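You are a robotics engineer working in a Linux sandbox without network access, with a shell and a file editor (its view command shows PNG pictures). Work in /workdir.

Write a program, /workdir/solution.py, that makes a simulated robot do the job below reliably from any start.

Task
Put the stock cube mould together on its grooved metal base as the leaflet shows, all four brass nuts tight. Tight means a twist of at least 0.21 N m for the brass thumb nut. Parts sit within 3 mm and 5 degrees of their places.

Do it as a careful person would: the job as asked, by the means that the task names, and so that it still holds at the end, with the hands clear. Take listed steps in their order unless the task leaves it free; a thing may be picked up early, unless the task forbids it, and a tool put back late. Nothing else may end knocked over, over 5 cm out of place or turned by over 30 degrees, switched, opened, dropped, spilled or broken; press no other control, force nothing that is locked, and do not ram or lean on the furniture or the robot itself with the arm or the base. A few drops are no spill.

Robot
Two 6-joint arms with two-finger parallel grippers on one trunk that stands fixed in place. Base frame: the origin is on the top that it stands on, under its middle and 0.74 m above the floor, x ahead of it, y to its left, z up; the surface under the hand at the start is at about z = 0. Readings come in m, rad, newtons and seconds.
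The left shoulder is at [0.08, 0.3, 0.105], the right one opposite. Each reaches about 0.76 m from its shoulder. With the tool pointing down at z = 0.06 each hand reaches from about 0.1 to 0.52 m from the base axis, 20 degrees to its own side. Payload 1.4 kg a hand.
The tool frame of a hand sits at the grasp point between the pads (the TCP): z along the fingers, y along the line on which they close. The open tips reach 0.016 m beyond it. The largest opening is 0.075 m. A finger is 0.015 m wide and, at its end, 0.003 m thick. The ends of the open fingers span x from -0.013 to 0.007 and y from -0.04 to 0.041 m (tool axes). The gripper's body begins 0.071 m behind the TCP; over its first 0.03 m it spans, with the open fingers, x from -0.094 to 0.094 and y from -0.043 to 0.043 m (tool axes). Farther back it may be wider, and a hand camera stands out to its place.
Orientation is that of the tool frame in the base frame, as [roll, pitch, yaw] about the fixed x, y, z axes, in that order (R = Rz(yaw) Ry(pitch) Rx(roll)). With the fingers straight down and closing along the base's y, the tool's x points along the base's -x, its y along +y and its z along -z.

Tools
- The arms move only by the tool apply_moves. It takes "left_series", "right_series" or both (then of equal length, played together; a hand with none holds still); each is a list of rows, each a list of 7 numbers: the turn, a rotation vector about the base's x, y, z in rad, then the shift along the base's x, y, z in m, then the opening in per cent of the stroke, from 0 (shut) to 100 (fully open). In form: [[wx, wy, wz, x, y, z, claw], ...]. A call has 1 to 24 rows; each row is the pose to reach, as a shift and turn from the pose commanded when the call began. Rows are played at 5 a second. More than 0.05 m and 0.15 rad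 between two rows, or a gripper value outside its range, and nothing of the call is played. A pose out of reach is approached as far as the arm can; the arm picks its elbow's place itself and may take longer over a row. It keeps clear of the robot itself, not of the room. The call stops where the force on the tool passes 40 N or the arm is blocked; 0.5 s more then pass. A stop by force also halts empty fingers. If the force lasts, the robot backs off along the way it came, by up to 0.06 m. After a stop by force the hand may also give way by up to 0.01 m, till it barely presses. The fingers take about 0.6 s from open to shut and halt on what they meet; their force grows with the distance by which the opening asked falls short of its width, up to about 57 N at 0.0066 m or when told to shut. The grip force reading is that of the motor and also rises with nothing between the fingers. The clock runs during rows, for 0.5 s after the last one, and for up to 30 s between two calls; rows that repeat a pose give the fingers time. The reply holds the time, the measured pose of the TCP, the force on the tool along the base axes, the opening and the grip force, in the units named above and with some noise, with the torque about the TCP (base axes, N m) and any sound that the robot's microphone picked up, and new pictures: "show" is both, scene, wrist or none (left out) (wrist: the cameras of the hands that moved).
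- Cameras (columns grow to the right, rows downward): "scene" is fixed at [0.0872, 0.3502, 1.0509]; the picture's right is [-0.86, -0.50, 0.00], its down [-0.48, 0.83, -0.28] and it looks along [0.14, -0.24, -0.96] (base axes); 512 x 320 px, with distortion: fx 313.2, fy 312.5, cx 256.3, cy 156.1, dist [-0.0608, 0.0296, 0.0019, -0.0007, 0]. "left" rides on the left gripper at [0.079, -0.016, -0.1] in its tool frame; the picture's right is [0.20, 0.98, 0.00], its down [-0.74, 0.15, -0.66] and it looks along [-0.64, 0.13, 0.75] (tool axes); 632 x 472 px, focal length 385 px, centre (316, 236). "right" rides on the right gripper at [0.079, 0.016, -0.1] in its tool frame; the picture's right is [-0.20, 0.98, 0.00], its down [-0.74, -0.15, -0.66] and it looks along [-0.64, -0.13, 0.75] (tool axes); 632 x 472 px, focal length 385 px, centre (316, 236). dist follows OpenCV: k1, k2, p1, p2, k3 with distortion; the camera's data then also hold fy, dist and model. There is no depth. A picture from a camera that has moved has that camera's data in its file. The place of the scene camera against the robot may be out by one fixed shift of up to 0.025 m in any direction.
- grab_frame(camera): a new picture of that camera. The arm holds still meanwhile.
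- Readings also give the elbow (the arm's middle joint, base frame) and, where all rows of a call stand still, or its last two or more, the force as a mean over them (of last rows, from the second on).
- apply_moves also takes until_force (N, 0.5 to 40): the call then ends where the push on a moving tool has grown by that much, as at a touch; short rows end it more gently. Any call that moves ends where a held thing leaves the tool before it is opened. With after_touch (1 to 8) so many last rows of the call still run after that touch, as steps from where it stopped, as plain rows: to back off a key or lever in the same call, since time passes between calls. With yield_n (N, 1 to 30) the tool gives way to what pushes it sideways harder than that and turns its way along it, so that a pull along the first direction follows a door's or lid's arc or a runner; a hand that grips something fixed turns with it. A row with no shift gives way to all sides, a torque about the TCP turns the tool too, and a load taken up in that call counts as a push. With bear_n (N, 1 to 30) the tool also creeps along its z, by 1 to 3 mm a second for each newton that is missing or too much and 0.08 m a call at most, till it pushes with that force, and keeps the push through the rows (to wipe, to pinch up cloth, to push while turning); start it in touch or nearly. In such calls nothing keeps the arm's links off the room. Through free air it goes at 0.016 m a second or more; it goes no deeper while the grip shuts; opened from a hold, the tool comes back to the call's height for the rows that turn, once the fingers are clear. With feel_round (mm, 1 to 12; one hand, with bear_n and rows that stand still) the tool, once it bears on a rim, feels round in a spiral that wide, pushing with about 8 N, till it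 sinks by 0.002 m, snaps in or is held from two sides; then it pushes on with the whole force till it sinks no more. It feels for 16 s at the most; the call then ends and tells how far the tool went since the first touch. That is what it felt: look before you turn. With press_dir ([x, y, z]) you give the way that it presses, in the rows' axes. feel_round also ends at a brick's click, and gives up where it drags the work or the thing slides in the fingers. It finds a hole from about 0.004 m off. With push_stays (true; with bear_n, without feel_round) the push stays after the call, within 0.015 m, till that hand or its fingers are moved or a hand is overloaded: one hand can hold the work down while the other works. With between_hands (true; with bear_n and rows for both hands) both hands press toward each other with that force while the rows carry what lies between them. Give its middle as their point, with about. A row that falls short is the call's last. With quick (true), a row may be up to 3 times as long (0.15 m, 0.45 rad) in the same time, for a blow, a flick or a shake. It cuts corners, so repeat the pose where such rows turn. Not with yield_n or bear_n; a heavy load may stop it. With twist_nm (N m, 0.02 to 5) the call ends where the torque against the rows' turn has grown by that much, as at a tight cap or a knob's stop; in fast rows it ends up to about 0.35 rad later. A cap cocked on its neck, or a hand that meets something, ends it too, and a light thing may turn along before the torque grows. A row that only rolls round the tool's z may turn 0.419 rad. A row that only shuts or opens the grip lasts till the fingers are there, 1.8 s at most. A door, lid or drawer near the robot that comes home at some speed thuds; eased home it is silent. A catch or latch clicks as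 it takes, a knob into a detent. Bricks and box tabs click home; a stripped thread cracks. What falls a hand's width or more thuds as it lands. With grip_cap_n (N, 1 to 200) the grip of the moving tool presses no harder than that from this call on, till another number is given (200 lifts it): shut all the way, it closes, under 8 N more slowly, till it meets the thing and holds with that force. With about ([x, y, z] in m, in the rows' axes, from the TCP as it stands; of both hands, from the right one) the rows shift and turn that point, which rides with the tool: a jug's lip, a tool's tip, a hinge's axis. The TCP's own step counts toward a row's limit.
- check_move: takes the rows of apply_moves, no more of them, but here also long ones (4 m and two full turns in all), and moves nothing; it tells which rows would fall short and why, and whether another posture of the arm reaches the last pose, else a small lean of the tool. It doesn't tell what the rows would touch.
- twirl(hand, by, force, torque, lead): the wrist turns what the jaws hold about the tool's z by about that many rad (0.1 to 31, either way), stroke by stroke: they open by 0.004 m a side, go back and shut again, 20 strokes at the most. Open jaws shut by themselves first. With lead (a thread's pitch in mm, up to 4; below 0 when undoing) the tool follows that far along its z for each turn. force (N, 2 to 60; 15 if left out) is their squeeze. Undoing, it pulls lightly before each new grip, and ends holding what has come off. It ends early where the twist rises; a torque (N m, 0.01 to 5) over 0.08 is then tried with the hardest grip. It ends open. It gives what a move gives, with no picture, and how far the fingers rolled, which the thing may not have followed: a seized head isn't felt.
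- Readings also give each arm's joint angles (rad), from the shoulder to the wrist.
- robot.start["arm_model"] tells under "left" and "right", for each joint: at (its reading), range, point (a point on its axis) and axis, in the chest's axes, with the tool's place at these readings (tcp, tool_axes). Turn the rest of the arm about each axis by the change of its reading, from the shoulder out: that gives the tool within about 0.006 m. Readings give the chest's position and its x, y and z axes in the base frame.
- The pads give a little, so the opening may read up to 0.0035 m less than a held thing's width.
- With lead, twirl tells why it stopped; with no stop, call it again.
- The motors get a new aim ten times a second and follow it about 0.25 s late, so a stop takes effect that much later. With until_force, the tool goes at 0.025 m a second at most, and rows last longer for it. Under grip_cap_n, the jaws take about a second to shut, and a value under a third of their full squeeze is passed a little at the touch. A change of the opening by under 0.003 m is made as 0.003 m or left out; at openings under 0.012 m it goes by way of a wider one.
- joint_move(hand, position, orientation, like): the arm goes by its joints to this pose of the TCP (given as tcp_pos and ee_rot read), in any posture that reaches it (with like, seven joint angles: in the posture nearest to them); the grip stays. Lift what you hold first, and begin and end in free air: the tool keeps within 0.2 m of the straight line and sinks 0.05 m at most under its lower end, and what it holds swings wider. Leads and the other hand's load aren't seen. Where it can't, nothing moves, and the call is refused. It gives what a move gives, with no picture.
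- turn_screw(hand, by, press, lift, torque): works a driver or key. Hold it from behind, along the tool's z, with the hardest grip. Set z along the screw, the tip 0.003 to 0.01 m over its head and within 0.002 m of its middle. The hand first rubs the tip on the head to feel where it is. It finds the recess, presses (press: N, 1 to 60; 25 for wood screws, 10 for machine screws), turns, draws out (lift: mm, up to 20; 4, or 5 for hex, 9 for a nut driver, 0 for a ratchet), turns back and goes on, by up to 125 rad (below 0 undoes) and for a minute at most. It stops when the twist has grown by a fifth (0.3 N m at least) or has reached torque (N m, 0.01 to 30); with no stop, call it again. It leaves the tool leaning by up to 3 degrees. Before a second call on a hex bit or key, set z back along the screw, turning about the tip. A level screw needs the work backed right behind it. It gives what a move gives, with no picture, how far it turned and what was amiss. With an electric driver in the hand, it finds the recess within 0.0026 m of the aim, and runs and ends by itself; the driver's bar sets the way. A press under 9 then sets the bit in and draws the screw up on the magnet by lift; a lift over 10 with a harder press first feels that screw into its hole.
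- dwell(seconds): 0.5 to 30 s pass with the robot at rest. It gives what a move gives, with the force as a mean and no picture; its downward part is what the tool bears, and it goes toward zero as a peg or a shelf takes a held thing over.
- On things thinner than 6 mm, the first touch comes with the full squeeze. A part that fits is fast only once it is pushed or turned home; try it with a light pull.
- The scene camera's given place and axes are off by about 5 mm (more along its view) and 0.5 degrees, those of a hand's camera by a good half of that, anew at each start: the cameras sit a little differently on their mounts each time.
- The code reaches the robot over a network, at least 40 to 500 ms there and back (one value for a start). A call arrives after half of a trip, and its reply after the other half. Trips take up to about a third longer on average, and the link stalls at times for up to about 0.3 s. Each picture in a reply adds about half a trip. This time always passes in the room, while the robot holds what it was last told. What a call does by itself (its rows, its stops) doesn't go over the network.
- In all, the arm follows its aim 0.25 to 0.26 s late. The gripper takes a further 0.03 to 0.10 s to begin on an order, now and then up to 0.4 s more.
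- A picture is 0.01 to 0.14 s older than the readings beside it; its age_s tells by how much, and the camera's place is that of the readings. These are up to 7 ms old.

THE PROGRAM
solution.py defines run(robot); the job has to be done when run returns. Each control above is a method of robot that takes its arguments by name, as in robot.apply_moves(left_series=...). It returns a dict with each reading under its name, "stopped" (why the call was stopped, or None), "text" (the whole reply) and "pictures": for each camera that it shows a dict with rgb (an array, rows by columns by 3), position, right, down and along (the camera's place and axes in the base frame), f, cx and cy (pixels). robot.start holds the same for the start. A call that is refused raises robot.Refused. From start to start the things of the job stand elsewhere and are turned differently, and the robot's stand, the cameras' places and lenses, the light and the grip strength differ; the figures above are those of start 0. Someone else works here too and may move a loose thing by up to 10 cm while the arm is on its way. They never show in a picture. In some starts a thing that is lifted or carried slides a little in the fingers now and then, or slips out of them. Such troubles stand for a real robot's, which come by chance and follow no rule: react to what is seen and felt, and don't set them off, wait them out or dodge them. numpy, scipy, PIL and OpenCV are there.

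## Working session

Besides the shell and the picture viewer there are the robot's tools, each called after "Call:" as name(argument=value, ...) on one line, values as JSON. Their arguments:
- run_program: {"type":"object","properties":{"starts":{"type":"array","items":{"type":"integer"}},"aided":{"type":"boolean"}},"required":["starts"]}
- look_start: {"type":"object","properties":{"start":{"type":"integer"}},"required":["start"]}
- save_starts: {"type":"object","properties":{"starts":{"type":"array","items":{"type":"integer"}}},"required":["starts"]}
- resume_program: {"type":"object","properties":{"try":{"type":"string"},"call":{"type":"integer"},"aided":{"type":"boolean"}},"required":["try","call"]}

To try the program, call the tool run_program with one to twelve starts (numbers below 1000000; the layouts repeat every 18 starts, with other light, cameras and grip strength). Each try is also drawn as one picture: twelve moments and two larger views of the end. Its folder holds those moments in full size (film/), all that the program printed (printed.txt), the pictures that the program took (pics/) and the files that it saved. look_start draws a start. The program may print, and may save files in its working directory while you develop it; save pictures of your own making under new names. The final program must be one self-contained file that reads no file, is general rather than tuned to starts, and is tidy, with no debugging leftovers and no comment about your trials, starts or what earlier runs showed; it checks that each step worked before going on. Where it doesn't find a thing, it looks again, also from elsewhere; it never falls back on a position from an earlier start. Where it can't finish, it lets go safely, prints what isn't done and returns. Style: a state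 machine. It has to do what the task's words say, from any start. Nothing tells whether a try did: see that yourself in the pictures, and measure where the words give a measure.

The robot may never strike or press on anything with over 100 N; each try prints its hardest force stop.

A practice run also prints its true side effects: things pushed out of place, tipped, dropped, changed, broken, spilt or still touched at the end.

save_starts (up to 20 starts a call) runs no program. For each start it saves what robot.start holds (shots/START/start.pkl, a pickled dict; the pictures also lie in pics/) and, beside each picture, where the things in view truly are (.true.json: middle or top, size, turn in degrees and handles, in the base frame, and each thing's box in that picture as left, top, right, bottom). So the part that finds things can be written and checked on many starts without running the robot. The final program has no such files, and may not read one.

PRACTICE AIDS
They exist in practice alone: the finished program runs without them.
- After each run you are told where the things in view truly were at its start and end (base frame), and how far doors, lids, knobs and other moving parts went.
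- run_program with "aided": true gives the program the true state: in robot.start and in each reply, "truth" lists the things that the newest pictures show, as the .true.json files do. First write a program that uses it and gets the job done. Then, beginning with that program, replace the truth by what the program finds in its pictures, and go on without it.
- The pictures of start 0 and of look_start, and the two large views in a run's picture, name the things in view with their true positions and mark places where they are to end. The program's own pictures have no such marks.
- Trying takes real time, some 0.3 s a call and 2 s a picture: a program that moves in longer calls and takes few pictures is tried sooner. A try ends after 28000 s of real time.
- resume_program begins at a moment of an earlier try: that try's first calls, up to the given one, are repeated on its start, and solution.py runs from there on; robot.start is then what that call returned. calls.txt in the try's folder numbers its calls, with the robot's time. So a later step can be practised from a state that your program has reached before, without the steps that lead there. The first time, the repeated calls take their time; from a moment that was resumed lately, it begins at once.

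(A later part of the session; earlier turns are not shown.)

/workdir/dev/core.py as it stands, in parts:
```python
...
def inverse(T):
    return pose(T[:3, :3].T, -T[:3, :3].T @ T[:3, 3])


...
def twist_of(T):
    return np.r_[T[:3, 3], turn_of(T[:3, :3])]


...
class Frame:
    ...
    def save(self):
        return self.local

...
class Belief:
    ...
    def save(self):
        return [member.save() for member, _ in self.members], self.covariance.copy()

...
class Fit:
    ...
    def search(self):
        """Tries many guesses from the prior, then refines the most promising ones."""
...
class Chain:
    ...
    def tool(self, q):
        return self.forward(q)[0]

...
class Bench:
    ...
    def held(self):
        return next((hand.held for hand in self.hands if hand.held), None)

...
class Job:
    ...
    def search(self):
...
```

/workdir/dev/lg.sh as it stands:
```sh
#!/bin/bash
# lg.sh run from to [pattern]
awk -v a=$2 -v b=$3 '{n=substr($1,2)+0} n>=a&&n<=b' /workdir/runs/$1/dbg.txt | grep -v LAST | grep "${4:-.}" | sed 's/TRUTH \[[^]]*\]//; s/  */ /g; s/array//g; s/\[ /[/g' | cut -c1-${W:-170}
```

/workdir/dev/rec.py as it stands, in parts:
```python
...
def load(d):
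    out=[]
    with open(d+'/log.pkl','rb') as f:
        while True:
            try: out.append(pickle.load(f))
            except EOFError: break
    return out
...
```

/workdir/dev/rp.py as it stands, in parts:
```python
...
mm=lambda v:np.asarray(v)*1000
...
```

```bash
cd /workdir; W=200 dev/lg.sh 027_start195 509 522; W=200 dev/lg.sh 027_start195 694 723; ls runs/027_start195/im | awk '$1>="0509" && $1<="0522"'; cat dev/dv.py; cat src/20_picture.py
```

```text
[509] obs l OK b212:0.90 n84:0.88 0.4s F [0.2 -0.2 -1. ] op 41.5
[509] INSPECT nut#8 [-0.3 -0. 0.5 0.7 -3.9 0. ] 
[509] STATE progress 1387s
[509] STATE choose 1387s
[509] STATE consider 1387s
[509] PLAN (0.5, 'left', 'nut#6', 'tilt', 0.6, ([0., 0., 5.]), 'seat', '', '', ([60., -80., 73.])) 0.5s
[509] STATE pick 1387s
[510] travel left [0.7 0. 0.5 -7.5 0.1 -2.3]
[511] obs l OK n85:0.84 0.3s F [1.1 -4.3 0.3] op 41.5
[512] go [1.1 2.8 -2.8 17.9 2.5 -1.4] F [-0.6 0.9 0.5]
[513] obs l OK n85:0.82 0.3s F [0.4 -0.1 1.3] op 41.5
[514] settle 1 [1.4 -0.1 2.6 5. -2.8 -2.3]
[515] obs l OK n85:0.82 0.3s F [-0.6 0.2 1. ] op 41.5
[516] go [0.7 -0.5 -0.1 -4.3 -1.1 -3.5] F [1. -0.5 1.4]
[517] obs l OK n85:0.80 0.3s F [0.4 0.4 0.7] op 41.5
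[518] open 0 -> 0.0264 57.7 F [1.1 0.2 1.1] T [40. 60. 0.]
[518] STATE carry 1401s
[519] go [2. -1.5 4.5 -10.1 -3.6 0.1] F [-0.1 0. -2.1]
[520] obs l OK n52:0.88 0.3s F [0.1 -0.2 -1.4] op 26.4
[520] rel [-261.4 -366.8 -37.4 9.7 13. -1381.4] inbase [342. -126. 42.] yaw -139.0 tilt 1 [0.034, 0.05]
[521] SETBACK left arm: stopped in row 5 (left hand): the held thing left the tool; the commanded pose is now the measured one
[521] STATE recover 1409s
[522] open 0 -> 0.0 39.5 F [-0.7 -0.2 -1.1] T [-20. -10. -30.]
[522] FORGET nut#6 [284.9 -192. 99.9]
[694] obs l FAIL b0:0.00 0.0s F [0.4 1.7 1.3] op 74.6
[694] obs l FAIL b0:0.00 0.0s F [0.4 1.7 1.3] op 74.6
[694] cand 105.09 merit 0.46 85:0.87 84:0.81 84:0.92 mid [115.5 -250.6 2.9] x [100. -0. 1.2] z [-1.2 0.5 100. ]
[694] cand 105.14 merit 0.46 85:0.86 84:0.81 84:0.92 mid [115.5 -250.6 2.9] x [100. -0. 1.2] z [-1.2 0.5 100. ]
[694] cand 94.75 merit 0.49 85:0.84 84:0.78 85:0.85 mid [115.2 -250.5 3.1] x [-38.4 -92.3 -1.5] z [5.2 -3.8 99.8]
[694] cand 100.93 merit 0.56 84:0.84 85:0.85 86:0.85 mid [115.3 -250.1 6.9] x [-66.5 -74.7 -2.6] z [2.5 1.3 -100. ]
[694] cand 102.83 merit 0.47 85:0.86 84:0.82 85:0.89 mid [115.4 -249.8 2.4] x [-66.5 -74.7 -2.4] z [-2. -1.5 100. ]
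[694] cand 101.08 merit 0.43 82:0.86 85:0.84 85:0.85 mid [115.6 -250.7 7.5] x [100. -0. 0.8] z [0.8 0.4 -100. ]
[694] cand 101.07 merit 0.42 82:0.86 85:0.84 85:0.85 mid [115.6 -250.7 7.5] x [100. -0. 0.9] z [0.9 0.4 -100. ]
[694] cand 99.44 merit 0.42 82:0.86 85:0.82 85:0.85 mid [115.6 -250.7 7.5] x [100. -0. 0.8] z [0.8 0.3 -100. ]
[694] cand 100.25 merit 0.42 82:0.86 85:0.83 85:0.85 mid [115.6 -250.7 7.5] x [100. -0. 0.8] z [0.8 0.4 -100. ]
[694] cand 101.08 merit 0.42 82:0.86 85:0.84 85:0.85 mid [115.6 -250.7 7.5] x [100. -0. 0.8] z [0.8 0.4 -100. ]
[694] cand 99.07 merit 0.54 85:0.84 85:0.81 85:0.86 mid [115.2 -249.4 8.5] x [-72.4 -68.9 -3. ] z [4.9 -0.8 -99.9]
[694] cand 92.15 merit 0.51 82:0.80 85:0.85 86:0.79 mid [115.6 -250.6 8.1] x [-38.4 -92.3 -1.4] z [-5.3 3.7 -99.8]
[694] HUNT nut#6 [114.6 -249.7] 7s ('mid [115.6 -250.6 8. ] x [-91.2 40.9 0. ] z [0. 0. 100.]', None, True, '')
[694] STATE choose 1860s
[694] STATE consider 1860s
[694] PLAN (0.49, 'left', 'nut#9', 'tilt', 0.0, ([0., 0., 5.]), 'seat', '', '', ([60., -80., 73.])) 0.5s
[694] STATE pick 1860s
[695] travel right [-5.2 0.2 1.8 207.6 52.1 3.5]
[697] travel left [-0.6 -3.4 0.4 19.1 50.2 1. ]
[698] obs l OK n84:0.69 | n84:0.72 0.5s F [-0.3 0. 1.2] op 41.5
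[699] go [1. -0.8 0.4 -1.7 -4.8 3.1] F [-1.5 1. 0.6]
[700] obs l OK n84:0.80 | n84:0.83 0.5s F [-0.2 0.7 -0.2] op 41.5
[701] go [-0.1 0.9 1.2 -1.8 -4.9 3.8] F [-0.1 0.4 0. ]
[702] obs l OK n84:0.84 0.3s F [-0.1 1. 0.2] op 41.5
[703] open 0 -> 0.0266 58.1 F [0.8 0.1 2.4] T [-60. -10. 20.]
[703] STATE carry 1873s
[704] go [-0.4 1.2 6.1 -2. -6.9 1.3] F [-1.4 0. -0.9]
[705] obs l OK n53:0.83 0.3s F [-2.9 1. -0.5] op 26.6
[705] rel [-77.7 -65.9 -38.7 3.9 -2.4 -123.6] 
[706] travel left [4.3 -2.2 4. -7.8 -19.2 -5.9]
[707] obs l OK b269:0.81 n53:0.81 0.4s F [2.3 -0.3 0.7] op 26.6
[707] POOR lid#1:70:0.58
[707] rel [1.3 5.1 36.6 17.3 -8.3 2.9] 
[707] STATE fit 1879s
[708] go [-3. 0. -3.1 3.9 14.3 -6.1] F [3.3 -0.9 0.8]
[709] obs l OK b201:0.88 n53:0.80 | b198:0.87 n53:0.83 0.5s F [2.1 -1. 1.2] op 26.6
[709] rel [-0.1 -3.1 13.2 -15.4 3.5 4.8] 
[710] settle 1 [0.9 -0.6 1.8 1.4 -0.2 1.8]
[711] obs l OK b193:0.87 n53:0.81 0.1s F [-0.6 -0.1 -1.9] op 26.6
[711] POOR cross rack#2:97:0.59
[711] rel [0.3 0.3 8.4 -3.2 1.4 -3.1] 
[712] go [-1.9 -0. -1.6 2.7 10.2 0.1] F [1.2 -2.4 0.5]
[713] settle 1 [0.9 -0.8 1.9 -0.7 -6.9 -2.3]
[714] step [-0.6 0.3 -2.9 3.9 1. -4.2] F [2.6 -0.1 0.1] T [-30. 60. 20.] 
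[715] step [-0.4 0.7 -3.8 1.8 0.8 -2.5] F [2.2 -0.7 0.8] T [-30. 60. 40.] 
[716] obs l OK b184:0.87 n53:0.83 0.1s F [1.8 0. 0.6] op 26.6
[716] POOR cross rack#2:88:0.59
[716] rel [-0.7 -0.4 3.2 -2. 1.9 0.9] 
[717] trace [-0.2 0.8 -0.6 -3.6 -2.2 -4.3] F [-4.7 2.1 -0.2] T [-40. 40. 50.] 
[718] step [-0.3 0.5 -2.2 -3.3 -0.1 -5.2] F [2.2 -0.9 0.9] T [180. 240. 30.] 
[719] obs l OK b182:0.87 n53:0.86 0.1s F [2.7 -1.1 1.9] op 26.6
[719] rel [-1. -0. 1.4 -0.2 -3.1 3. ] 
[719] STATE release 1915s
[721] open 0.042 -> 0.0415 0.1 F [-0.8 -0.5 -0.8] T [30. 0. -10.]
[722] go [-2.7 0.4 -0.2 2.8 4.4 -1.7] F [-5. 0.6 -2.8]
[722] STATE inspect 1921s
[723] obs l OK b302:0.81 n84:0.87 0.4s F [-2.9 0.2 -2.1] op 41.5
[723] POOR lid#1:70:0.53
[723] INSPECT nut#9 [-0.5 -0. 0.2 1.7 -5.4 0. ] 
[723] STATE progress 1922s
[723] STATE choose 1922s
[723] STATE consider 1922s
[723] PLAN None 0.5s
[723] SETBACK no way was found to bring a nut to its place
[723] STATE recover 1923s
[723] STATE choose 1923s
[723] STATE consider 1923s
[723] PLAN None 0.5s
[723] SETBACK no way was found to bring a nut to its place
[723] STATE recover 1923s
[723] STATE choose 1923s
[723] STATE consider 1923s
[723] PLAN None 0.5s
[723] SETBACK no way was found to bring a nut to its place
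[723] STATE recover 1924s
[723] STATE choose 1924s
[723] STATE consider 1924s
[723] PLAN None 0.5s
[723] SETBACK no way was found to bring a nut to its place
[723] STATE recover 1924s
[723] STATE choose 1924s
[723] STATE consider 1924s
[723] PLAN None 0.5s
[723] SETBACK no way was found to bring a nut to its place
[723] STATE recover 1925s
[723] STATE choose 1925s
[723] STATE consider 1925s
[723] PLAN None 0.5s
[723] SETBACK no way was found to bring a nut to its place
[723] STATE recover 1925s
[723] STATE choose 1925s
[723] STATE consider 1925s
[723] PLAN None 0.5s
[723] SETBACK no way was found to bring a nut to its place
[723] STATE recover 1926s
[723] STATE choose 1926s
[723] STATE consider 1926s
[723] PLAN None 0.5s
[723] SETBACK no way was found to bring a nut to its place
[723] STATE recover 1926s
[723] STATE choose 1926s
[723] STATE consider 1926s
[723] PLAN None 0.5s
[723] SETBACK no way was found to bring a nut to its place
[723] STATE recover 1927s
[723] STATE choose 1927s
[723] STATE consider 1927s
[723] PLAN None 0.5s
[723] SETBACK no way was found to bring a nut to its place
[723] STATE recover 1927s
[723] STATE choose 1927s
[723] STATE consider 1927s
[723] PLAN None 0.5s
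[723] SETBACK no way was found to bring a nut to its place
[723] STATE recover 1928s
[723] STATE choose 1928s
[723] STATE consider 1928s
[723] PLAN None 0.5s
[723] SETBACK no way was found to bring a nut to its place
[723] STATE recover 1929s
[723] STATE choose 1929s
[723] STATE consider 1929s
[723] PLAN None 0.5s
[723] SETBACK no way was found to bring a nut to its place
[723] STATE give_up 1929s
[723] STATE clear 1929s
0509_left.png
0511_left.png
0513_left.png
0515_left.png
0517_left.png
0520_left.png
"""development drawing"""
from core import *
def overlay(belief,picture,camera,parts,gain=1.5,scale=2):
    im=np.clip(picture.rgb[:,:,::-1].astype('f')*gain,0,255).astype(np.uint8)
    im[picture.free==0]=(im[picture.free==0]*0.7+np.array([40,0,0])).astype('uint8')
    im=cv2.resize(im,None,fx=scale,fy=scale,interpolation=cv2.INTER_CUBIC)
    if parts:
        f=Fit(belief,picture,camera,parts,np.zeros(STATES)); P,_=f.placed(np.array(f.seen))
        for p in picture.pixels(P):
            if picture.lookup(picture.free,p[None])[0]: cv2.circle(im,tuple((((p+.5)*scale-.5)*16).astype(int)),int(9*scale),(0,0,255),-1,cv2.LINE_AA,4)
    return im
def sheet(ims,cols,out,scale=1.0):
    ims=[cv2.resize(i,None,fx=scale,fy=scale,interpolation=cv2.INTER_AREA) for i in ims]
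    h=max(i.shape[0] for i in ims); w=max(i.shape[1] for i in ims)
    ims=[cv2.copyMakeBorder(i,0,h-i.shape[0],0,w-i.shape[1],0) for i in ims]
    while len(ims)%cols: ims.append(ims[0]*0)
    cv2.imwrite(out,np.vstack([np.hstack(ims[r:r+cols]) for r in range(0,len(ims),cols)]))
def from_truth(belief,things,dev=(0.001,0.01)):
    names={'mould base':'base','mould lid':'lid','clamp bar':'bar','brass thumb nut':'nut'}; d={}
    for t in things: d.setdefault(t['name'],[]).append(flat(t['centre'][0],t['centre'][1],0,np.radians(t['yaw'])))
    out={}
    for n,k in names.items():
        for T in d.get(n,[]):
            p=belief.part(k); p.put(None,T,lying(*dev)); out.setdefault(k,[]).append(p)
    for n in ('long','cross'):
        Ts=d[n+' slat']; T=Ts[0].copy(); T[:3,3]=np.mean([t[:3,3] for t in Ts],0)
        r=belief.part(n+' rack'); r.put(None,T,lying(*dev)); out[r.kind]=[r]
        for y in r.shape.slots:
            p=belief.part(n+' slat'); p.put(r,flat(0,y,RACK_FLOOR),spread((.0005,.0003,.0001),(.015,.001,.002))); out.setdefault(p.kind,[]).append(p)
    return out
def plot(x,y,title='',w=420,h=300,line=False):
    x,y=np.asarray(x,float),np.asarray(y,float); im=np.full((h,w,3),255,np.uint8)
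    X=lambda v:(40+(v-x.min())/(np.ptp(x)+1e-9)*(w-50)); Y=lambda v:(h-20-(v-y.min())/(np.ptp(y)+1e-9)*(h-45))
    cv2.line(im,(int(X(0)),0),(int(X(0)),h),(200,200,200)); cv2.line(im,(0,int(Y(0))),(w,int(Y(0))),(200,200,200))
    P=np.c_[X(x),Y(y)].astype(np.int32)
    if line: cv2.polylines(im,[P],False,(0,150,0))
    for p in P: cv2.circle(im,tuple(map(int,p)),2,(200,0,0),-1)
    for t,p in ((title,(60,14)),(f'{y.max():.3g}',(0,28)),(f'{y.min():.3g}',(0,h-20)),(f'{x.min():.3g}',(40,h-4)),(f'{x.max():.3g}',(w-45,h-4))): cv2.putText(im,t,p,0,.42,(0,0,0))
    return im


# ----------------------------------------------------------------------------------------------
# Pictures: projection, edges and colours
# ----------------------------------------------------------------------------------------------

# Colours as log(red / green) and log(blue / green), with their spread.
COLOURS = {TABLE: (-0.18, 0.19, 0.07), GREY: (0.0, 0.0, 0.06), GREEN: (-0.50, -0.35, 0.16), WOOD: (0.26, -0.36, 0.13),
           ORANGE: (0.52, -0.92, 0.20), BRASS: (0.20, -0.78, 0.17)}


class Picture:
    def __init__(self, data):
        self.rgb = np.ascontiguousarray(data["rgb"])
        self.height, self.width = self.rgb.shape[:2]
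        self.focal = np.array([data["f"], data.get("fy", data["f"])], float)
        self.centre = np.array([data["cx"], data["cy"]], float) - 0.5
        self.dist = None if data.get("dist") is None else np.array(data["dist"], float)
        self.place = pose(orthonormal(np.array([data["right"], data["down"], data["along"]], float).T), data["position"])
        self.log = np.log(cv2.GaussianBlur(self.rgb.astype(np.float32), (0, 0), 0.7) + 12)
        self.free = np.ones((self.height, self.width), np.uint8)
        self._colours = self._edge_maps = None

    def pixels(self, points):
        xy = points[..., :2] / np.maximum(points[..., 2:], 1e-3)
        if self.dist is not None:
            k1, k2, p1, p2, k3 = self.dist[:5]
            x, y = xy[..., 0], xy[..., 1]
            r = np.minimum(x * x + y * y, 2.0)
            scale = 1 + r * (k1 + r * (k2 + r * k3))
            xy = np.stack([x * scale + 2 * p1 * x * y + p2 * (r + 2 * x * x),
                           y * scale + p1 * (r + 2 * y * y) + 2 * p2 * x * y], -1)
        return xy * self.focal + self.centre

    def lookup(self, image, pixels, outside=0):
        """Values of an image at these pixels."""
        u, v = np.clip(pixels[..., 0], -9, 9999).round().astype(int), np.clip(pixels[..., 1], -9, 9999).round().astype(int)
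        inside = (u >= 2) & (v >= 2) & (u < self.width - 2) & (v < self.height - 2)
        values = image[v * inside, u * inside]
        return np.where(inside.reshape(inside.shape + (1,) * (image.ndim - 2)), values, outside)

    def block(self, points, margin):
        """Takes the outline of these points (camera axes) out of the picture."""
        hull = cv2.convexHull(np.clip(self.pixels(points), -3000, 3000).astype(np.int32))
        cv2.fillConvexPoly(self.free, hull, 0)
        cv2.polylines(self.free, [hull], True, 0, 2 * margin)

    def project(self, points, directions):
        """Pixels of edge points (camera axes), the edges' normals there, and how little they are foreshortened."""
        pixels = self.pixels(points)
        along = self.pixels(points + 1e-4 * directions) - pixels
        length = np.linalg.norm(along, axis=1) + 1e-12
        return pixels, np.c_[-along[:, 1], along[:, 0]] / length[:, None], length * points[:, 2] / self.focal[0] / 1e-4

    def contrast(self, pixels, normals, reach):
        """How fast the picture changes across each model edge, at offsets half a pixel apart."""
        across = np.arange(-reach - 1, reach + 1.01, 0.5)
        line = (pixels[:, None] + across[None, :, None] * normals[:, None]).astype(np.float32)
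        along = np.c_[normals[:, 1], -normals[:, 0]].astype(np.float32)[:, None]
        profile = sum(cv2.remap(self.log, line + shift * along, None, cv2.INTER_LINEAR, borderMode=cv2.BORDER_REPLICATE)
                      for shift in (-2, -1, 0, 1, 2)) / 5
        return np.sqrt(((profile[:, 2:] - profile[:, :-2]) ** 2).mean(2))

    def nearest(self, pixels, normals, reach):
        """For each model edge and each half pixel across it, the offset of the nearest picture edge and how clear it is."""
        slope = self.contrast(pixels, normals, reach)
        middle, index = slope[:, 1:-1], np.arange(4 * reach + 1)
        peaks = (middle >= slope[:, :-2]) & (middle > slope[:, 2:]) & (middle > 0.016)
        before = np.maximum.accumulate(np.where(peaks, index, -999), 1)
        after = np.minimum.accumulate(np.where(peaks, index, 999)[:, ::-1], 1)[:, ::-1]
        best = np.where(index - before < after - index, before, after)
        return best / 2 - reach, np.clip((np.take_along_axis(middle, np.clip(best, 0, index[-1]), 1) - 0.006) / 0.022, 0, 1)

    def snap(self, pixels, normals, reach):
        """Looks across each model edge for a picture edge; gives its offset and how clear it is (0 to 1)."""
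        slope = self.contrast(pixels, normals, reach)
        middle, offsets = slope[:, 1:-1], np.arange(-reach, reach + 0.01, 0.5)
        merit = np.minimum(middle, 0.05) ** 0.5 * middle ** 0.15 * np.exp(-0.5 * (offsets / (0.6 * reach)) ** 2)
        merit *= (middle >= slope[:, :-2]) & (middle > slope[:, 2:])
        row, best = np.arange(len(merit)), merit.argmax(1)
        before, peak, after = slope[row, best], slope[row, best + 1], slope[row, best + 2]
        offset = offsets[best] + 0.25 * np.clip((before - after) / np.minimum(before - 2 * peak + after, -1e-9), -1, 1)
        return offset, np.where(merit[row, best] > 0, np.clip((peak - 0.006) / 0.022, 0, 1), 0)

    def edge_distances(self, left_out=0):
        """For 12 directions of the normal, the distance from each pixel to the nearest such edge, in quarter pixels."""
        smooth = cv2.GaussianBlur(self.log, (0, 0), 1.0)
        gx, gy = cv2.Sobel(smooth, cv2.CV_32F, 1, 0) / 8, cv2.Sobel(smooth, cv2.CV_32F, 0, 1) / 8
        channel = (gx * gx + gy * gy).argmax(2)[..., None]
        gx, gy = (np.take_along_axis(g, channel, 2)[..., 0] for g in (gx, gy))
        edges = cv2.Canny((gx * 1e4).astype(np.int16), (gy * 1e4).astype(np.int16), 110, 190, L2gradient=True) > 255 * left_out
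        angle = np.arctan2(gy, gx)
        others = (np.uint8(~(edges & (np.abs(wrap(angle - k * np.pi / 12, np.pi)) < 0.26))) for k in range(12))
        return np.stack([cv2.convertScaleAbs(cv2.distanceTransform(other, cv2.DIST_L2, 3), alpha=4) for other in others], -1)

    def edge_maps(self):
        if self._edge_maps is None:
            self._edge_maps = self.edge_distances()
        return self._edge_maps

    def hits(self, distances, pixels, angles, width):
        """From 0 to 1: how near these pixels are to edges whose normals have these angles."""
        u = np.clip(pixels[..., 0], 0, self.width - 1).round().astype(int)
        v = np.clip(pixels[..., 1], 0, self.height - 1).round().astype(int)
        return np.exp(distances[v, u, np.round(angles * 12 / np.pi).astype(int) % 12] / (-4 * width))

    def colours(self):
        """For each pixel, the shares of the colour classes; all zero where it can't be told."""
        if self._colours is None:
            log = np.log(cv2.GaussianBlur(self.rgb.astype(np.float32), (0, 0), 0.6) + 6)
            chroma = np.stack([log[..., 0] - log[..., 1], log[..., 2] - log[..., 1]], -1)
            light = log.mean(2)
            table = np.array(COLOURS[TABLE][:2])
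            cast, level = table, np.median(light)
            blue = (np.linalg.norm(chroma - table, axis=2) < 0.15) & (self.free > 0)
            if blue.mean() > 0.04:
                cast, level = np.median(chroma[blue], 0), np.median(light[blue])
            chroma -= np.clip(0.7 * (cast - table), -0.06, 0.06).astype(np.float32)
            cost = np.stack([np.linalg.norm(chroma - np.float32(c[:2]), axis=2) / c[2] for c in COLOURS.values()], -1)
            share = 1 / (1 + cost ** 2) ** 3
            share /= share.sum(2, keepdims=True)
            dark = np.clip((level - 0.25 - light) / 0.25, 0, 1) * (share[..., GREY] + 0.5 * share[..., TABLE])
            share = np.concatenate([share * (1 - dark[..., None]), dark[..., None]], 2)
            self._colours = (share * self.free[..., None]).astype(np.float16)
        return self._colours
```

```bash
cd /workdir; python3 - <<'E'
from PIL import Image, ImageDraw
fs=['runs/026_start195/pics/%d_left.png'%n for n in (548,550,553,555)]+['runs/027_start195/im/%04d_left.png'%n for n in (515,517,520)]
W=Image.new('RGB',(4*400,2*400+400))
for k,f in enumerate(fs):
    im=Image.open(f).crop((220,110,400,290)).resize((400,400),Image.LANCZOS).rotate(180).point(lambda v:min(255,int(v*1.6)))
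    ImageDraw.Draw(im).text((4,4),f[5:],fill='yellow')
    W.paste(im,(k%4*400,k//4*400))
h=Image.open('runs/027_start195/ov/hunt0694.jpg'); W.paste(h.resize((1600,int(1600*h.height/h.width))),(0,800))
W.save('/tmp/m.png')
E
cat src/55_hunt.py src/50_table.py
```

```text
# ----------------------------------------------------------------------------------------------
# Hunting for a part that may have fallen any way up, onto anything
# ----------------------------------------------------------------------------------------------

def overturned(shape, T):
    """The pose in which a part fills the same room upside down."""
    return T @ pose(turn(EX * np.pi), EZ * shape.size[2])


def plainest(kind, T):
    """Of the poses in which a part looks the same: a bar's with its top up, a nut's with its y level."""
    if kind == "nut":
        return flat(*T[:3, 3], np.arctan2(T[1, 2], T[0, 2])) @ pose(turn(EY * tilt_of(T)), 0)
    return overturned(SHAPES[kind], T) if kind == "bar" and T[2, 2] < 0 else T


class Hunt:
    """Scores many poses against the edges that no known part accounts for. Poses are turns and middles here."""

    def __init__(self, room, shape):
        belief = self.belief = room.belief
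        self.shape, self.shots = shape, []
        self.open_ground = 1 - cv2.dilate(np.uint8(room.heights > 0.03), disc(0.03))
        self.middle = EZ * shape.size[2] / 2
        self.rows = shape.edges[np.linspace(0, len(shape.edges) - 1, 70).astype(int)]
        self.rows[:, :3] -= self.middle
        low, high = shape.solids[0]
        self.spots = belief.random.uniform(0.9 * low + 0.1 * high, 0.1 * low + 0.9 * high, (12, 3)) - self.middle

    def add(self, picture, camera, parts):
        """Adds a picture that shows these known parts."""
        explained = np.zeros_like(picture.free)
        if parts:
            fit = Fit(self.belief, picture, camera, parts, np.zeros(STATES))
            points, directions = fit.placed(np.array(fit.seen))
            ends = np.stack([picture.pixels(points + reach * directions) for reach in (-0.002, 0.002)], 1)
            cv2.polylines(explained, list(ends.round().astype(np.int32)), False, 1, 4)
        self.shots.append((picture, inverse(camera.pose()), picture.edge_distances(explained)))

    def relief(self):
        """How high the known parts stand over each cell."""
        heights = np.zeros(CELLS.shape[:2], np.float32)
        boxes = [apply(part.pose(), list(itertools.product(*solid.T)))
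                 for part in self.belief.known() for solid in part.shape.solids]
        for corners in sorted(boxes, key=lambda corners: corners[:, 2].max()):
            cv2.fillConvexPoly(heights, cv2.convexHull(np.int32(np.c_[cells_of(corners)[::-1]])), corners[:, 2].max())
        return heights

    def scatter(self, places, relief):
        """Random poses in which the part would rest at these places."""
        random, count = self.belief.random, len(places)
        rolls, yaws = random.uniform(0, 2 * np.pi, (2, count))
        rolls -= (random.random(count) < 0.6) * (rolls % (np.pi / 2))
        points = self.rows[:, :3] @ Rotation.from_euler("xz", np.c_[rolls, yaws]).as_matrix().transpose(0, 2, 1)
        lifts = relief[cells_of((points[..., :2] + places[:, None]).reshape(-1, 2))].reshape(count, -1) - points[..., 2]
        pitches = np.linspace(-0.8, 0.8, 13) * np.abs(np.linspace(-0.8, 0.8, 13))
        heights = np.array([(lifts + self.rows[:, 0] * np.tan(pitch)).max(1) for pitch in pitches])
        return Rotation.from_euler("xyz", np.c_[rolls, pitches[heights.argmin(0)], yaws]).as_matrix(), np.c_[places, heights.min(0)]

    def merit(self, turns, middles, width):
        """From 0 to 1: how well the part's edges and its colour show at each pose. It can't be in the table or the leaflet."""
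        possible = (middles[:, 2] + (turns[:, 2] @ self.rows[:, :3].T).min(1) > -0.006) * self.open_ground[cells_of(middles)]
        sums = np.zeros((4, len(turns)))
        for picture, into, distances in self.shots:
            axes, shifts = (into[:3, :3] @ turns).transpose(0, 2, 1), apply(into, middles)[:, None]
            points = self.rows[:, :3] @ axes + shifts
            facing = np.minimum(*[(self.rows[:, k:k + 3] @ axes * points).sum(2) for k in (6, 9)]) < 0
            pixels = picture.pixels(points)
            along = picture.pixels(points + 1e-3 * self.rows[:, 3:6] @ axes) - pixels
            shown = picture.lookup(picture.free, pixels) * facing * self.rows[:, 12]
            hits = picture.hits(distances, pixels, np.arctan2(along[..., 0], -along[..., 1]), width)
            shares = picture.lookup(picture.colours(), picture.pixels(self.spots @ axes + shifts)).sum(1, dtype=float)
            sums += (hits * shown).sum(1), shown.sum(1), shares[:, self.shape.colour], shares.sum(1)
        return possible * sums[0] / (sums[1] + 15) * np.minimum(0.15 + 1.2 * sums[2] / (sums[3] + 1), 1)

    def likeliest(self, place, count):
        """The best few poses round a place that differ from each other."""
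        random, relief, length = self.belief.random, self.relief(), self.shape.size[0]
        batches = [self.scatter(random.normal(place[:2, 3], width, (2000, 2)), relief) for width in np.linspace(0.02, 0.12, 30)]
        merits = np.concatenate([self.merit(*batch, 7.0) for batch in batches])
        turns, middles = (np.concatenate(half) for half in zip(*batches))
        for keep, width in zip(np.geomspace(700, 40, 14).astype(int), np.geomspace(7, 2, 14)):
            best, size = np.argsort(-merits)[:keep], 2400 // keep
            noise = random.normal(size=(keep, size, 6)) * np.linspace(0, 1, size)[:, None]
            noise = noise.reshape(-1, 6) * spread(0.0006, (0.04, 0.0012 / length, 0.0012 / length)) * width
            turns = np.repeat(turns[best], size, 0) @ Rotation.from_rotvec(noise[:, 3:]).as_matrix()
            middles = np.repeat(middles[best], size, 0) + noise[:, :3] + turns[:, :, 0] * noise[::-1, :1] * length * 15
            merits = self.merit(turns, middles, width)
            best = merits.reshape(keep, size).argmax(1) + np.arange(keep) * size
            turns, middles, merits = turns[best], middles[best], merits[best]
        found = []
        while len(found) < count and merits.max() > 0.15:
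            R, middle = turns[merits.argmax()], middles[merits.argmax()]
            found.append(pose(R, middle - R @ self.middle))
            merits[(np.linalg.norm(middles - middle, axis=1) < 0.006) & (np.abs(turns[:, :, 2] @ R[:, 2]) > 0.95)] = 0
        return found

    def merit_of(self, T):
        return self.merit(T[None, :3, :3], apply(T, [self.middle]), 3.0)[0]


# ----------------------------------------------------------------------------------------------
# The table seen from above: where parts seem to lie, and where there is room
# ----------------------------------------------------------------------------------------------

CELL = 0.004
CORNER = np.array([-0.12, -0.76])
CELLS = np.stack(np.meshgrid(np.arange(206), np.arange(380), indexing="ij"), -1) * CELL + CORNER
# For each thing that lies on the table: how many there are, and how much of it each colour may cover.
LOOKS = {"base": (1, {GREY: 1.0, DARK: 0.15}), "lid": (1, {GREEN: 1.0}),
         "cross rack": (1, {ORANGE: 0.8, WOOD: 0.55, BRASS: 0.3}), "long rack": (1, {WOOD: 0.7, GREY: 0.5, DARK: 0.25}),
         "bar": (2, {WOOD: 1.0, ORANGE: 0.5}), "nut": (4, {BRASS: 1.0, ORANGE: 0.3, WOOD: 0.3})}


def overhead(picture, eye, height):
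    """The picture's colour shares on a level plane; zero where it doesn't see that plane well."""
    points = np.dstack([CELLS, np.full(CELLS.shape[:2], height)])
    local = apply(inverse(eye), points)
    steep = (local[..., 2] > 0.05) & (np.linalg.norm(CELLS - eye[:2, 3], axis=2) < 2.4 * eye[2, 3])
    return (picture.lookup(picture.colours(), picture.pixels(local)) * steep[..., None]).astype(np.float32)


def stencils(kind, yaw, cell):
    """Weights for the cells that a part covers and for those round it."""
    length, width, height = SHAPES[kind].size
    count = int((np.hypot(length, width) / 2 + 0.025) / cell)
    offsets = np.stack(np.meshgrid(*[np.arange(-count, count + 1) * cell] * 2, indexing="ij"), -1) @ turn(EZ * yaw)[:2, :2]
    if kind == "nut":
        outside = np.linalg.norm(offsets, axis=2) - NUT_RADIUS
    else:
        outside = (np.abs(offsets) - (length / 2, width / 2)).max(2)
    inner, outer = np.clip(-outside / CELL, 0, 1), np.clip(2 - np.abs(outside - 0.008 - height / 3) / CELL, 0, 1)
    return (inner / inner.sum()).astype(np.float32), (outer / outer.sum()).astype(np.float32)


def sightings(picture, eye, kind, caps):
    """Where things of a kind seem to lie: their merits and poses, the best first."""
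    scale = 1 if kind in ("bar", "nut") else 2
    shares, cells = (cv2.resize(layers, None, fx=1 / scale, fy=1 / scale, interpolation=cv2.INTER_LINEAR)
                     for layers in (overhead(picture, eye, 0.7 * SHAPES[kind].size[2]), CELLS))
    own = shares[..., list(caps)]
    if (own.sum(2) > 0.5).sum() < 6:
        return []
    seen = shares.sum(2)
    rows, columns = (slice(max(0, k.min() - 12), k.max() + 12) for k in np.nonzero(seen))
    inside = np.dstack([seen, own])[rows, columns]
    outside = np.dstack([seen, seen - shares[..., TABLE] + 2 * own.sum(2)])[rows, columns]
    yaws = np.linspace(0, np.pi, {"nut": 1, "bar": 36}.get(kind, 24), endpoint=False)
    merits = []
    for yaw in yaws:
        inner, outer = (cv2.filter2D(layers, -1, stencil, borderType=cv2.BORDER_CONSTANT)
                        for layers, stencil in zip((inside, outside), stencils(kind, yaw, scale * CELL)))
        cover = np.minimum(inner[..., 1:] / (0.85 * inner[..., :1] + 0.15), list(caps.values())).sum(2)
        merits.append(cover - (outer[..., 1] / 3 + 0.15 * (1 - outer[..., 0])) / (0.85 * outer[..., 0] + 0.15))
    merit, best = np.max(merits, 0), np.argmax(merits, 0)
    cells, found = cells[rows, columns], []
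    while merit.max() > 0.4 and len(found) < LOOKS[kind][0] + 2:
        at = np.unravel_index(merit.argmax(), merit.shape)
        place = flat(*cells[at], 0, yaws[best[at]])
        found.append((float(merit[at]), place))
        local = np.abs((cells - cells[at]) @ place[:2, :2])
        merit[(local < np.array(SHAPES[kind].size[:2]) / 2 + 0.012).all(2)] = 0
    return found


def cells_of(points):
    return tuple(np.clip(((points[:, :2] - CORNER) / CELL).round().astype(int), 0, np.array(CELLS.shape[:2]) - 1).T)


def disc(radius):
    return cv2.getStructuringElement(cv2.MORPH_ELLIPSE, (2 * int(radius / CELL) + 1,) * 2)


class Room:
    """What is in the way: the parts, the robot's own posts, and whatever didn't look like bare table."""

    def __init__(self, belief, hands):
        self.belief = belief
        self.feet = [hand.chain.foot[:2] for hand in hands]
        self.bare = np.zeros(CELLS.shape[:2], np.uint8)
        self.covered, self.heights = self.bare.copy(), np.zeros(CELLS.shape[:2])

    def chart(self, views):
        """Maps the table from pictures and their eyes. Unknown things, such as the leaflet, count as steep hills."""
        for part in filter(Frame.on_table, self.belief.parts):
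            local = np.abs((CELLS - part.pose()[:2, 3]) @ part.pose()[:2, :2])
            self.covered |= (local < np.array(part.shape.size[:2]) / 2).all(2)
        for picture, eye in views:
            self.bare |= cv2.morphologyEx(np.uint8(overhead(picture, eye, 0.0)[..., TABLE] > 0.5), cv2.MORPH_OPEN, disc(0.008))
        self.bare = cv2.morphologyEx(self.bare | self.covered, cv2.MORPH_CLOSE, disc(0.008))
        level = self.bare | cv2.dilate(self.covered, disc(0.02))
        for foot in self.feet:
            level |= np.linalg.norm(CELLS - foot, axis=2) < 0.2
        self.heights = np.minimum(2 * CELL * cv2.distanceTransform(1 - level, cv2.DIST_L2, 3), 0.3)

    def clearance(self, points, ignore=()):
        """The least distance from some points to anything but the table and the parts to ignore."""
        heights = self.heights[cells_of(points)]
        gaps = [0.05, np.where(heights > 0.015, (points[:, 2] - heights) / 2, 1).min(),
                np.linalg.norm(points[:, :2], axis=1).min() - 0.07]
        gaps += [np.maximum(np.linalg.norm(points[:, :2] - foot, axis=1) - 0.055, points[:, 2] - 0.08).min() for foot in self.feet]
        for part in self.belief.known():
            if part not in ignore:
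                local = apply(inverse(part.pose()), points)
                solids = part.shape.solids
                near = ((local > solids[:, 0].min(0) - 0.025) & (local < solids[:, 1].max(0) + 0.025)).all(1)
                if near.any():
                    gaps.append(part.shape.gap(local[near]).min())
        return min(gaps)

    def vacant(self, part, T):
        """Whether a part could lie at T with some room round it."""
        outline = apply(T, part.shape.outline())
        around = np.vstack([outline + shift for shift in 0.012 * np.array([EX, -EX, EY, -EY])])
        return self.bare[cells_of(around)].all() and self.clearance(outline, [part]) > 0.02
```

View /tmp/m.png

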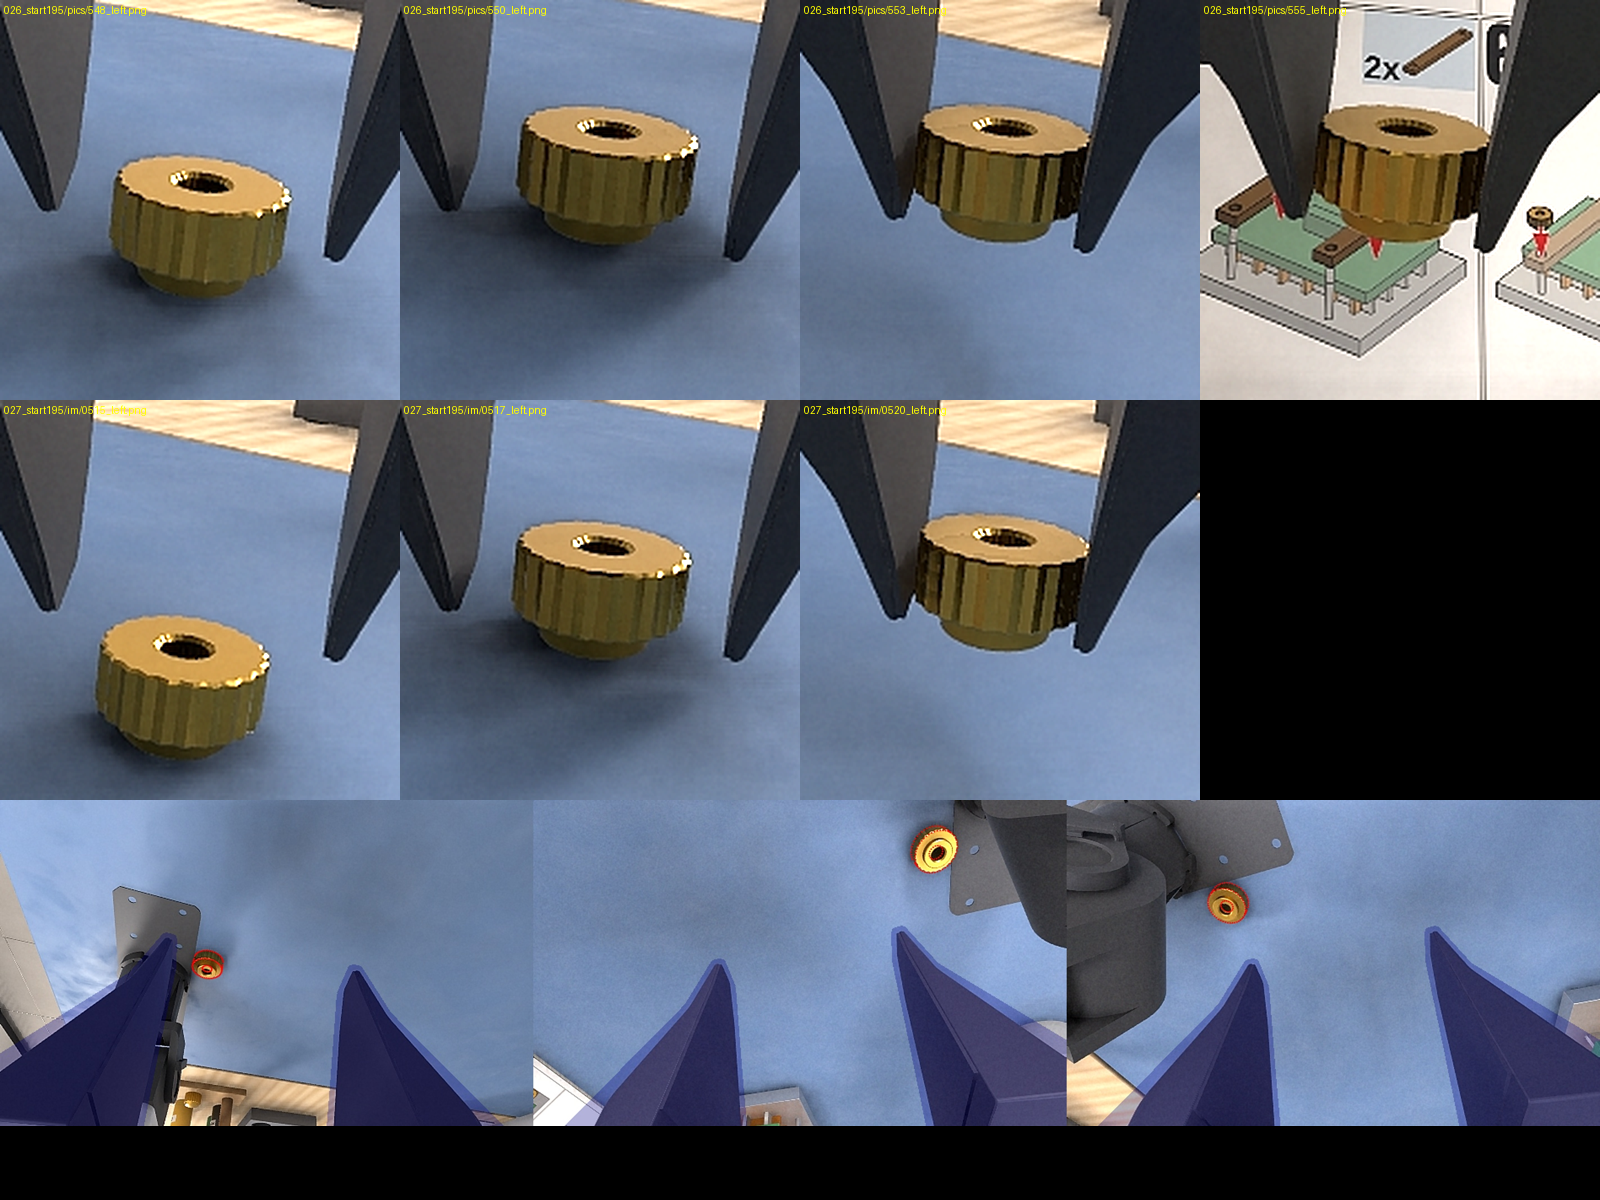

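```bash
cd /workdir; cat > dev/sl2.py <<'E'
"""Believed pose of each held part against the ideal grip."""
import sys,re,glob; sys.path.insert(0,'/workdir/dev')
from rp import *
D=collections.defaultdict(list)
for pat in sys.argv[1:]:
  for f in sorted(glob.glob(f'/workdir/runs/{pat}*/dbg.txt')):
    d=f[:-8]
    for l in open(f):
        m=re.search(r'^\[(\d+)\] STATE (\w+)',l)
        if not m or m[2] not in('carry','fit','release'): continue
        try: j=pickle.load(open(f'{d}/ck/{int(m[1]):04d}.pkl','rb'))
        except Exception as e: continue
        h=next((h for h in j.bench.hands if h.held),None)
        if not h or not hasattr(h.grip,'tips'): continue
        g=h.grip
        D[h.held.kind,m[2]].append(mm(twist_of(inverse(g.tips)@g.tool@h.held.local@g.tips)))
for k in sorted(D): print(k,len(D[k]),'mean',np.mean(D[k],0),'sd',np.std(D[k],0))
E
OMP_NUM_THREADS=1 python3 dev/sl2.py 025 027 | sed 's/  */ /g'
```

```text
('bar', 'carry') 22 mean [-0.3 0.2 0.7 0.4 1.5 0.2] sd [0.8 0.8 0.9 3.7 4.6 3.2]
('bar', 'fit') 16 mean [ 0. -0.1 0.9 -1.1 1.6 -0.2] sd [0.6 0.3 0.8 5.8 7.1 3.5]
('bar', 'release') 16 mean [ 0. -0.1 1.2 -2.4 6.6 -1. ] sd [ 0.6 0.4 1. 6.6 12.3 2.7]
('cross slat', 'carry') 60 mean [-0. 0.1 0.2 0.7 2.2 0.1] sd [0.7 0.7 1.2 4. 5.4 3.6]
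('cross slat', 'fit') 38 mean [ 0.1 -0. -0.2 -2.9 3.6 -0.1] sd [1.1 0.2 1.4 6.6 8.9 4.6]
('cross slat', 'release') 38 mean [ 0.3 0. -0.4 -3. 3.4 0. ] sd [1.4 0.2 1.5 6.7 8.3 4.3]
('lid', 'carry') 16 mean [-0. -0.1 -0.1 2.9 -1. 0. ] sd [0.8 0.8 1.5 7.9 8.5 3.4]
('lid', 'fit') 10 mean [ 0.7 -0.3 -0.6 10.2 -2.8 1.2] sd [ 0.7 0.5 1.9 11.4 11.8 3. ]
('lid', 'release') 8 mean [ 0.7 -0.1 -1.3 5.7 -3.7 1.8] sd [ 0.7 0.3 1.8 8.9 11.7 3.3]
('long slat', 'carry') 37 mean [ 0.1 0.1 0.5 -0.1 -0.5 -0.2] sd [0.8 0.6 1.1 3.9 4.9 4.7]
('long slat', 'fit') 30 mean [ 0.1 -0. 0.4 -1.8 -3.8 -0.3] sd [0.8 0.2 1.1 5.4 8.1 2.3]
('long slat', 'release') 30 mean [ 0.2 -0. 0.3 -1.3 -3. 0.3] sd [0.8 0.2 1.2 3.5 7.1 2.7]
('nut', 'carry') 49 mean [-0.2 -0.2 0.6 -2.2 1.3 0.9] sd [1.8 1.3 1.3 5.6 6.6 3.5]
('nut', 'fit') 29 mean [-0. 0. 0.8 -1.4 4.6 1.3] sd [ 1.5 0.3 1.3 5. 23.5 3.7]
('nut', 'release') 28 mean [-0.1 0. 0.9 -0.9 5.1 1.4] sd [ 1.5 0.3 1.2 5.4 29.6 3.7]
```

```bash
cd /workdir; python3 - <<'E'
import sys; sys.argv=['x','027']; sys.path.insert(0,'dev')
import es
for r in es.rows:
    if r['kind'] in('lid','bar','nut') and (r['traces']>1 or r['tilt']>0.35): print(r['run'],r['n'],r['kind'],r['side'],r['tilt'],r['place'],r['cost'],r['traces'],r['fail'])
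E
```

```text
027_start186 399 bar right 0.1 0.0 0.63 2 0
027_start187 524 bar left 0.6 -50.0 2.18 1 0
027_start190 575 nut right 0.4 0.0 0.38 0 0
027_start190 604 nut right 0.5 0.0 0.55 1 0
027_start195 329 lid right 0.5 0.0 0.7 0 0
027_start195 381 bar left 0.3 0.0 0.95 2 0
027_start195 418 bar left 0.3 0.0 0.94 2 0
027_start195 509 nut left 0.6 0.0 0.5 0 0
027_start197 492 nut right 0.4 0.0 0.41 0 0
027_start197 518 nut left 0.5 0.0 0.45 0 0
027_start213 386 lid right 0.5 0.0 0.71 1 0
027_start213 589 nut left 0.6 0.0 0.52 0 0
```

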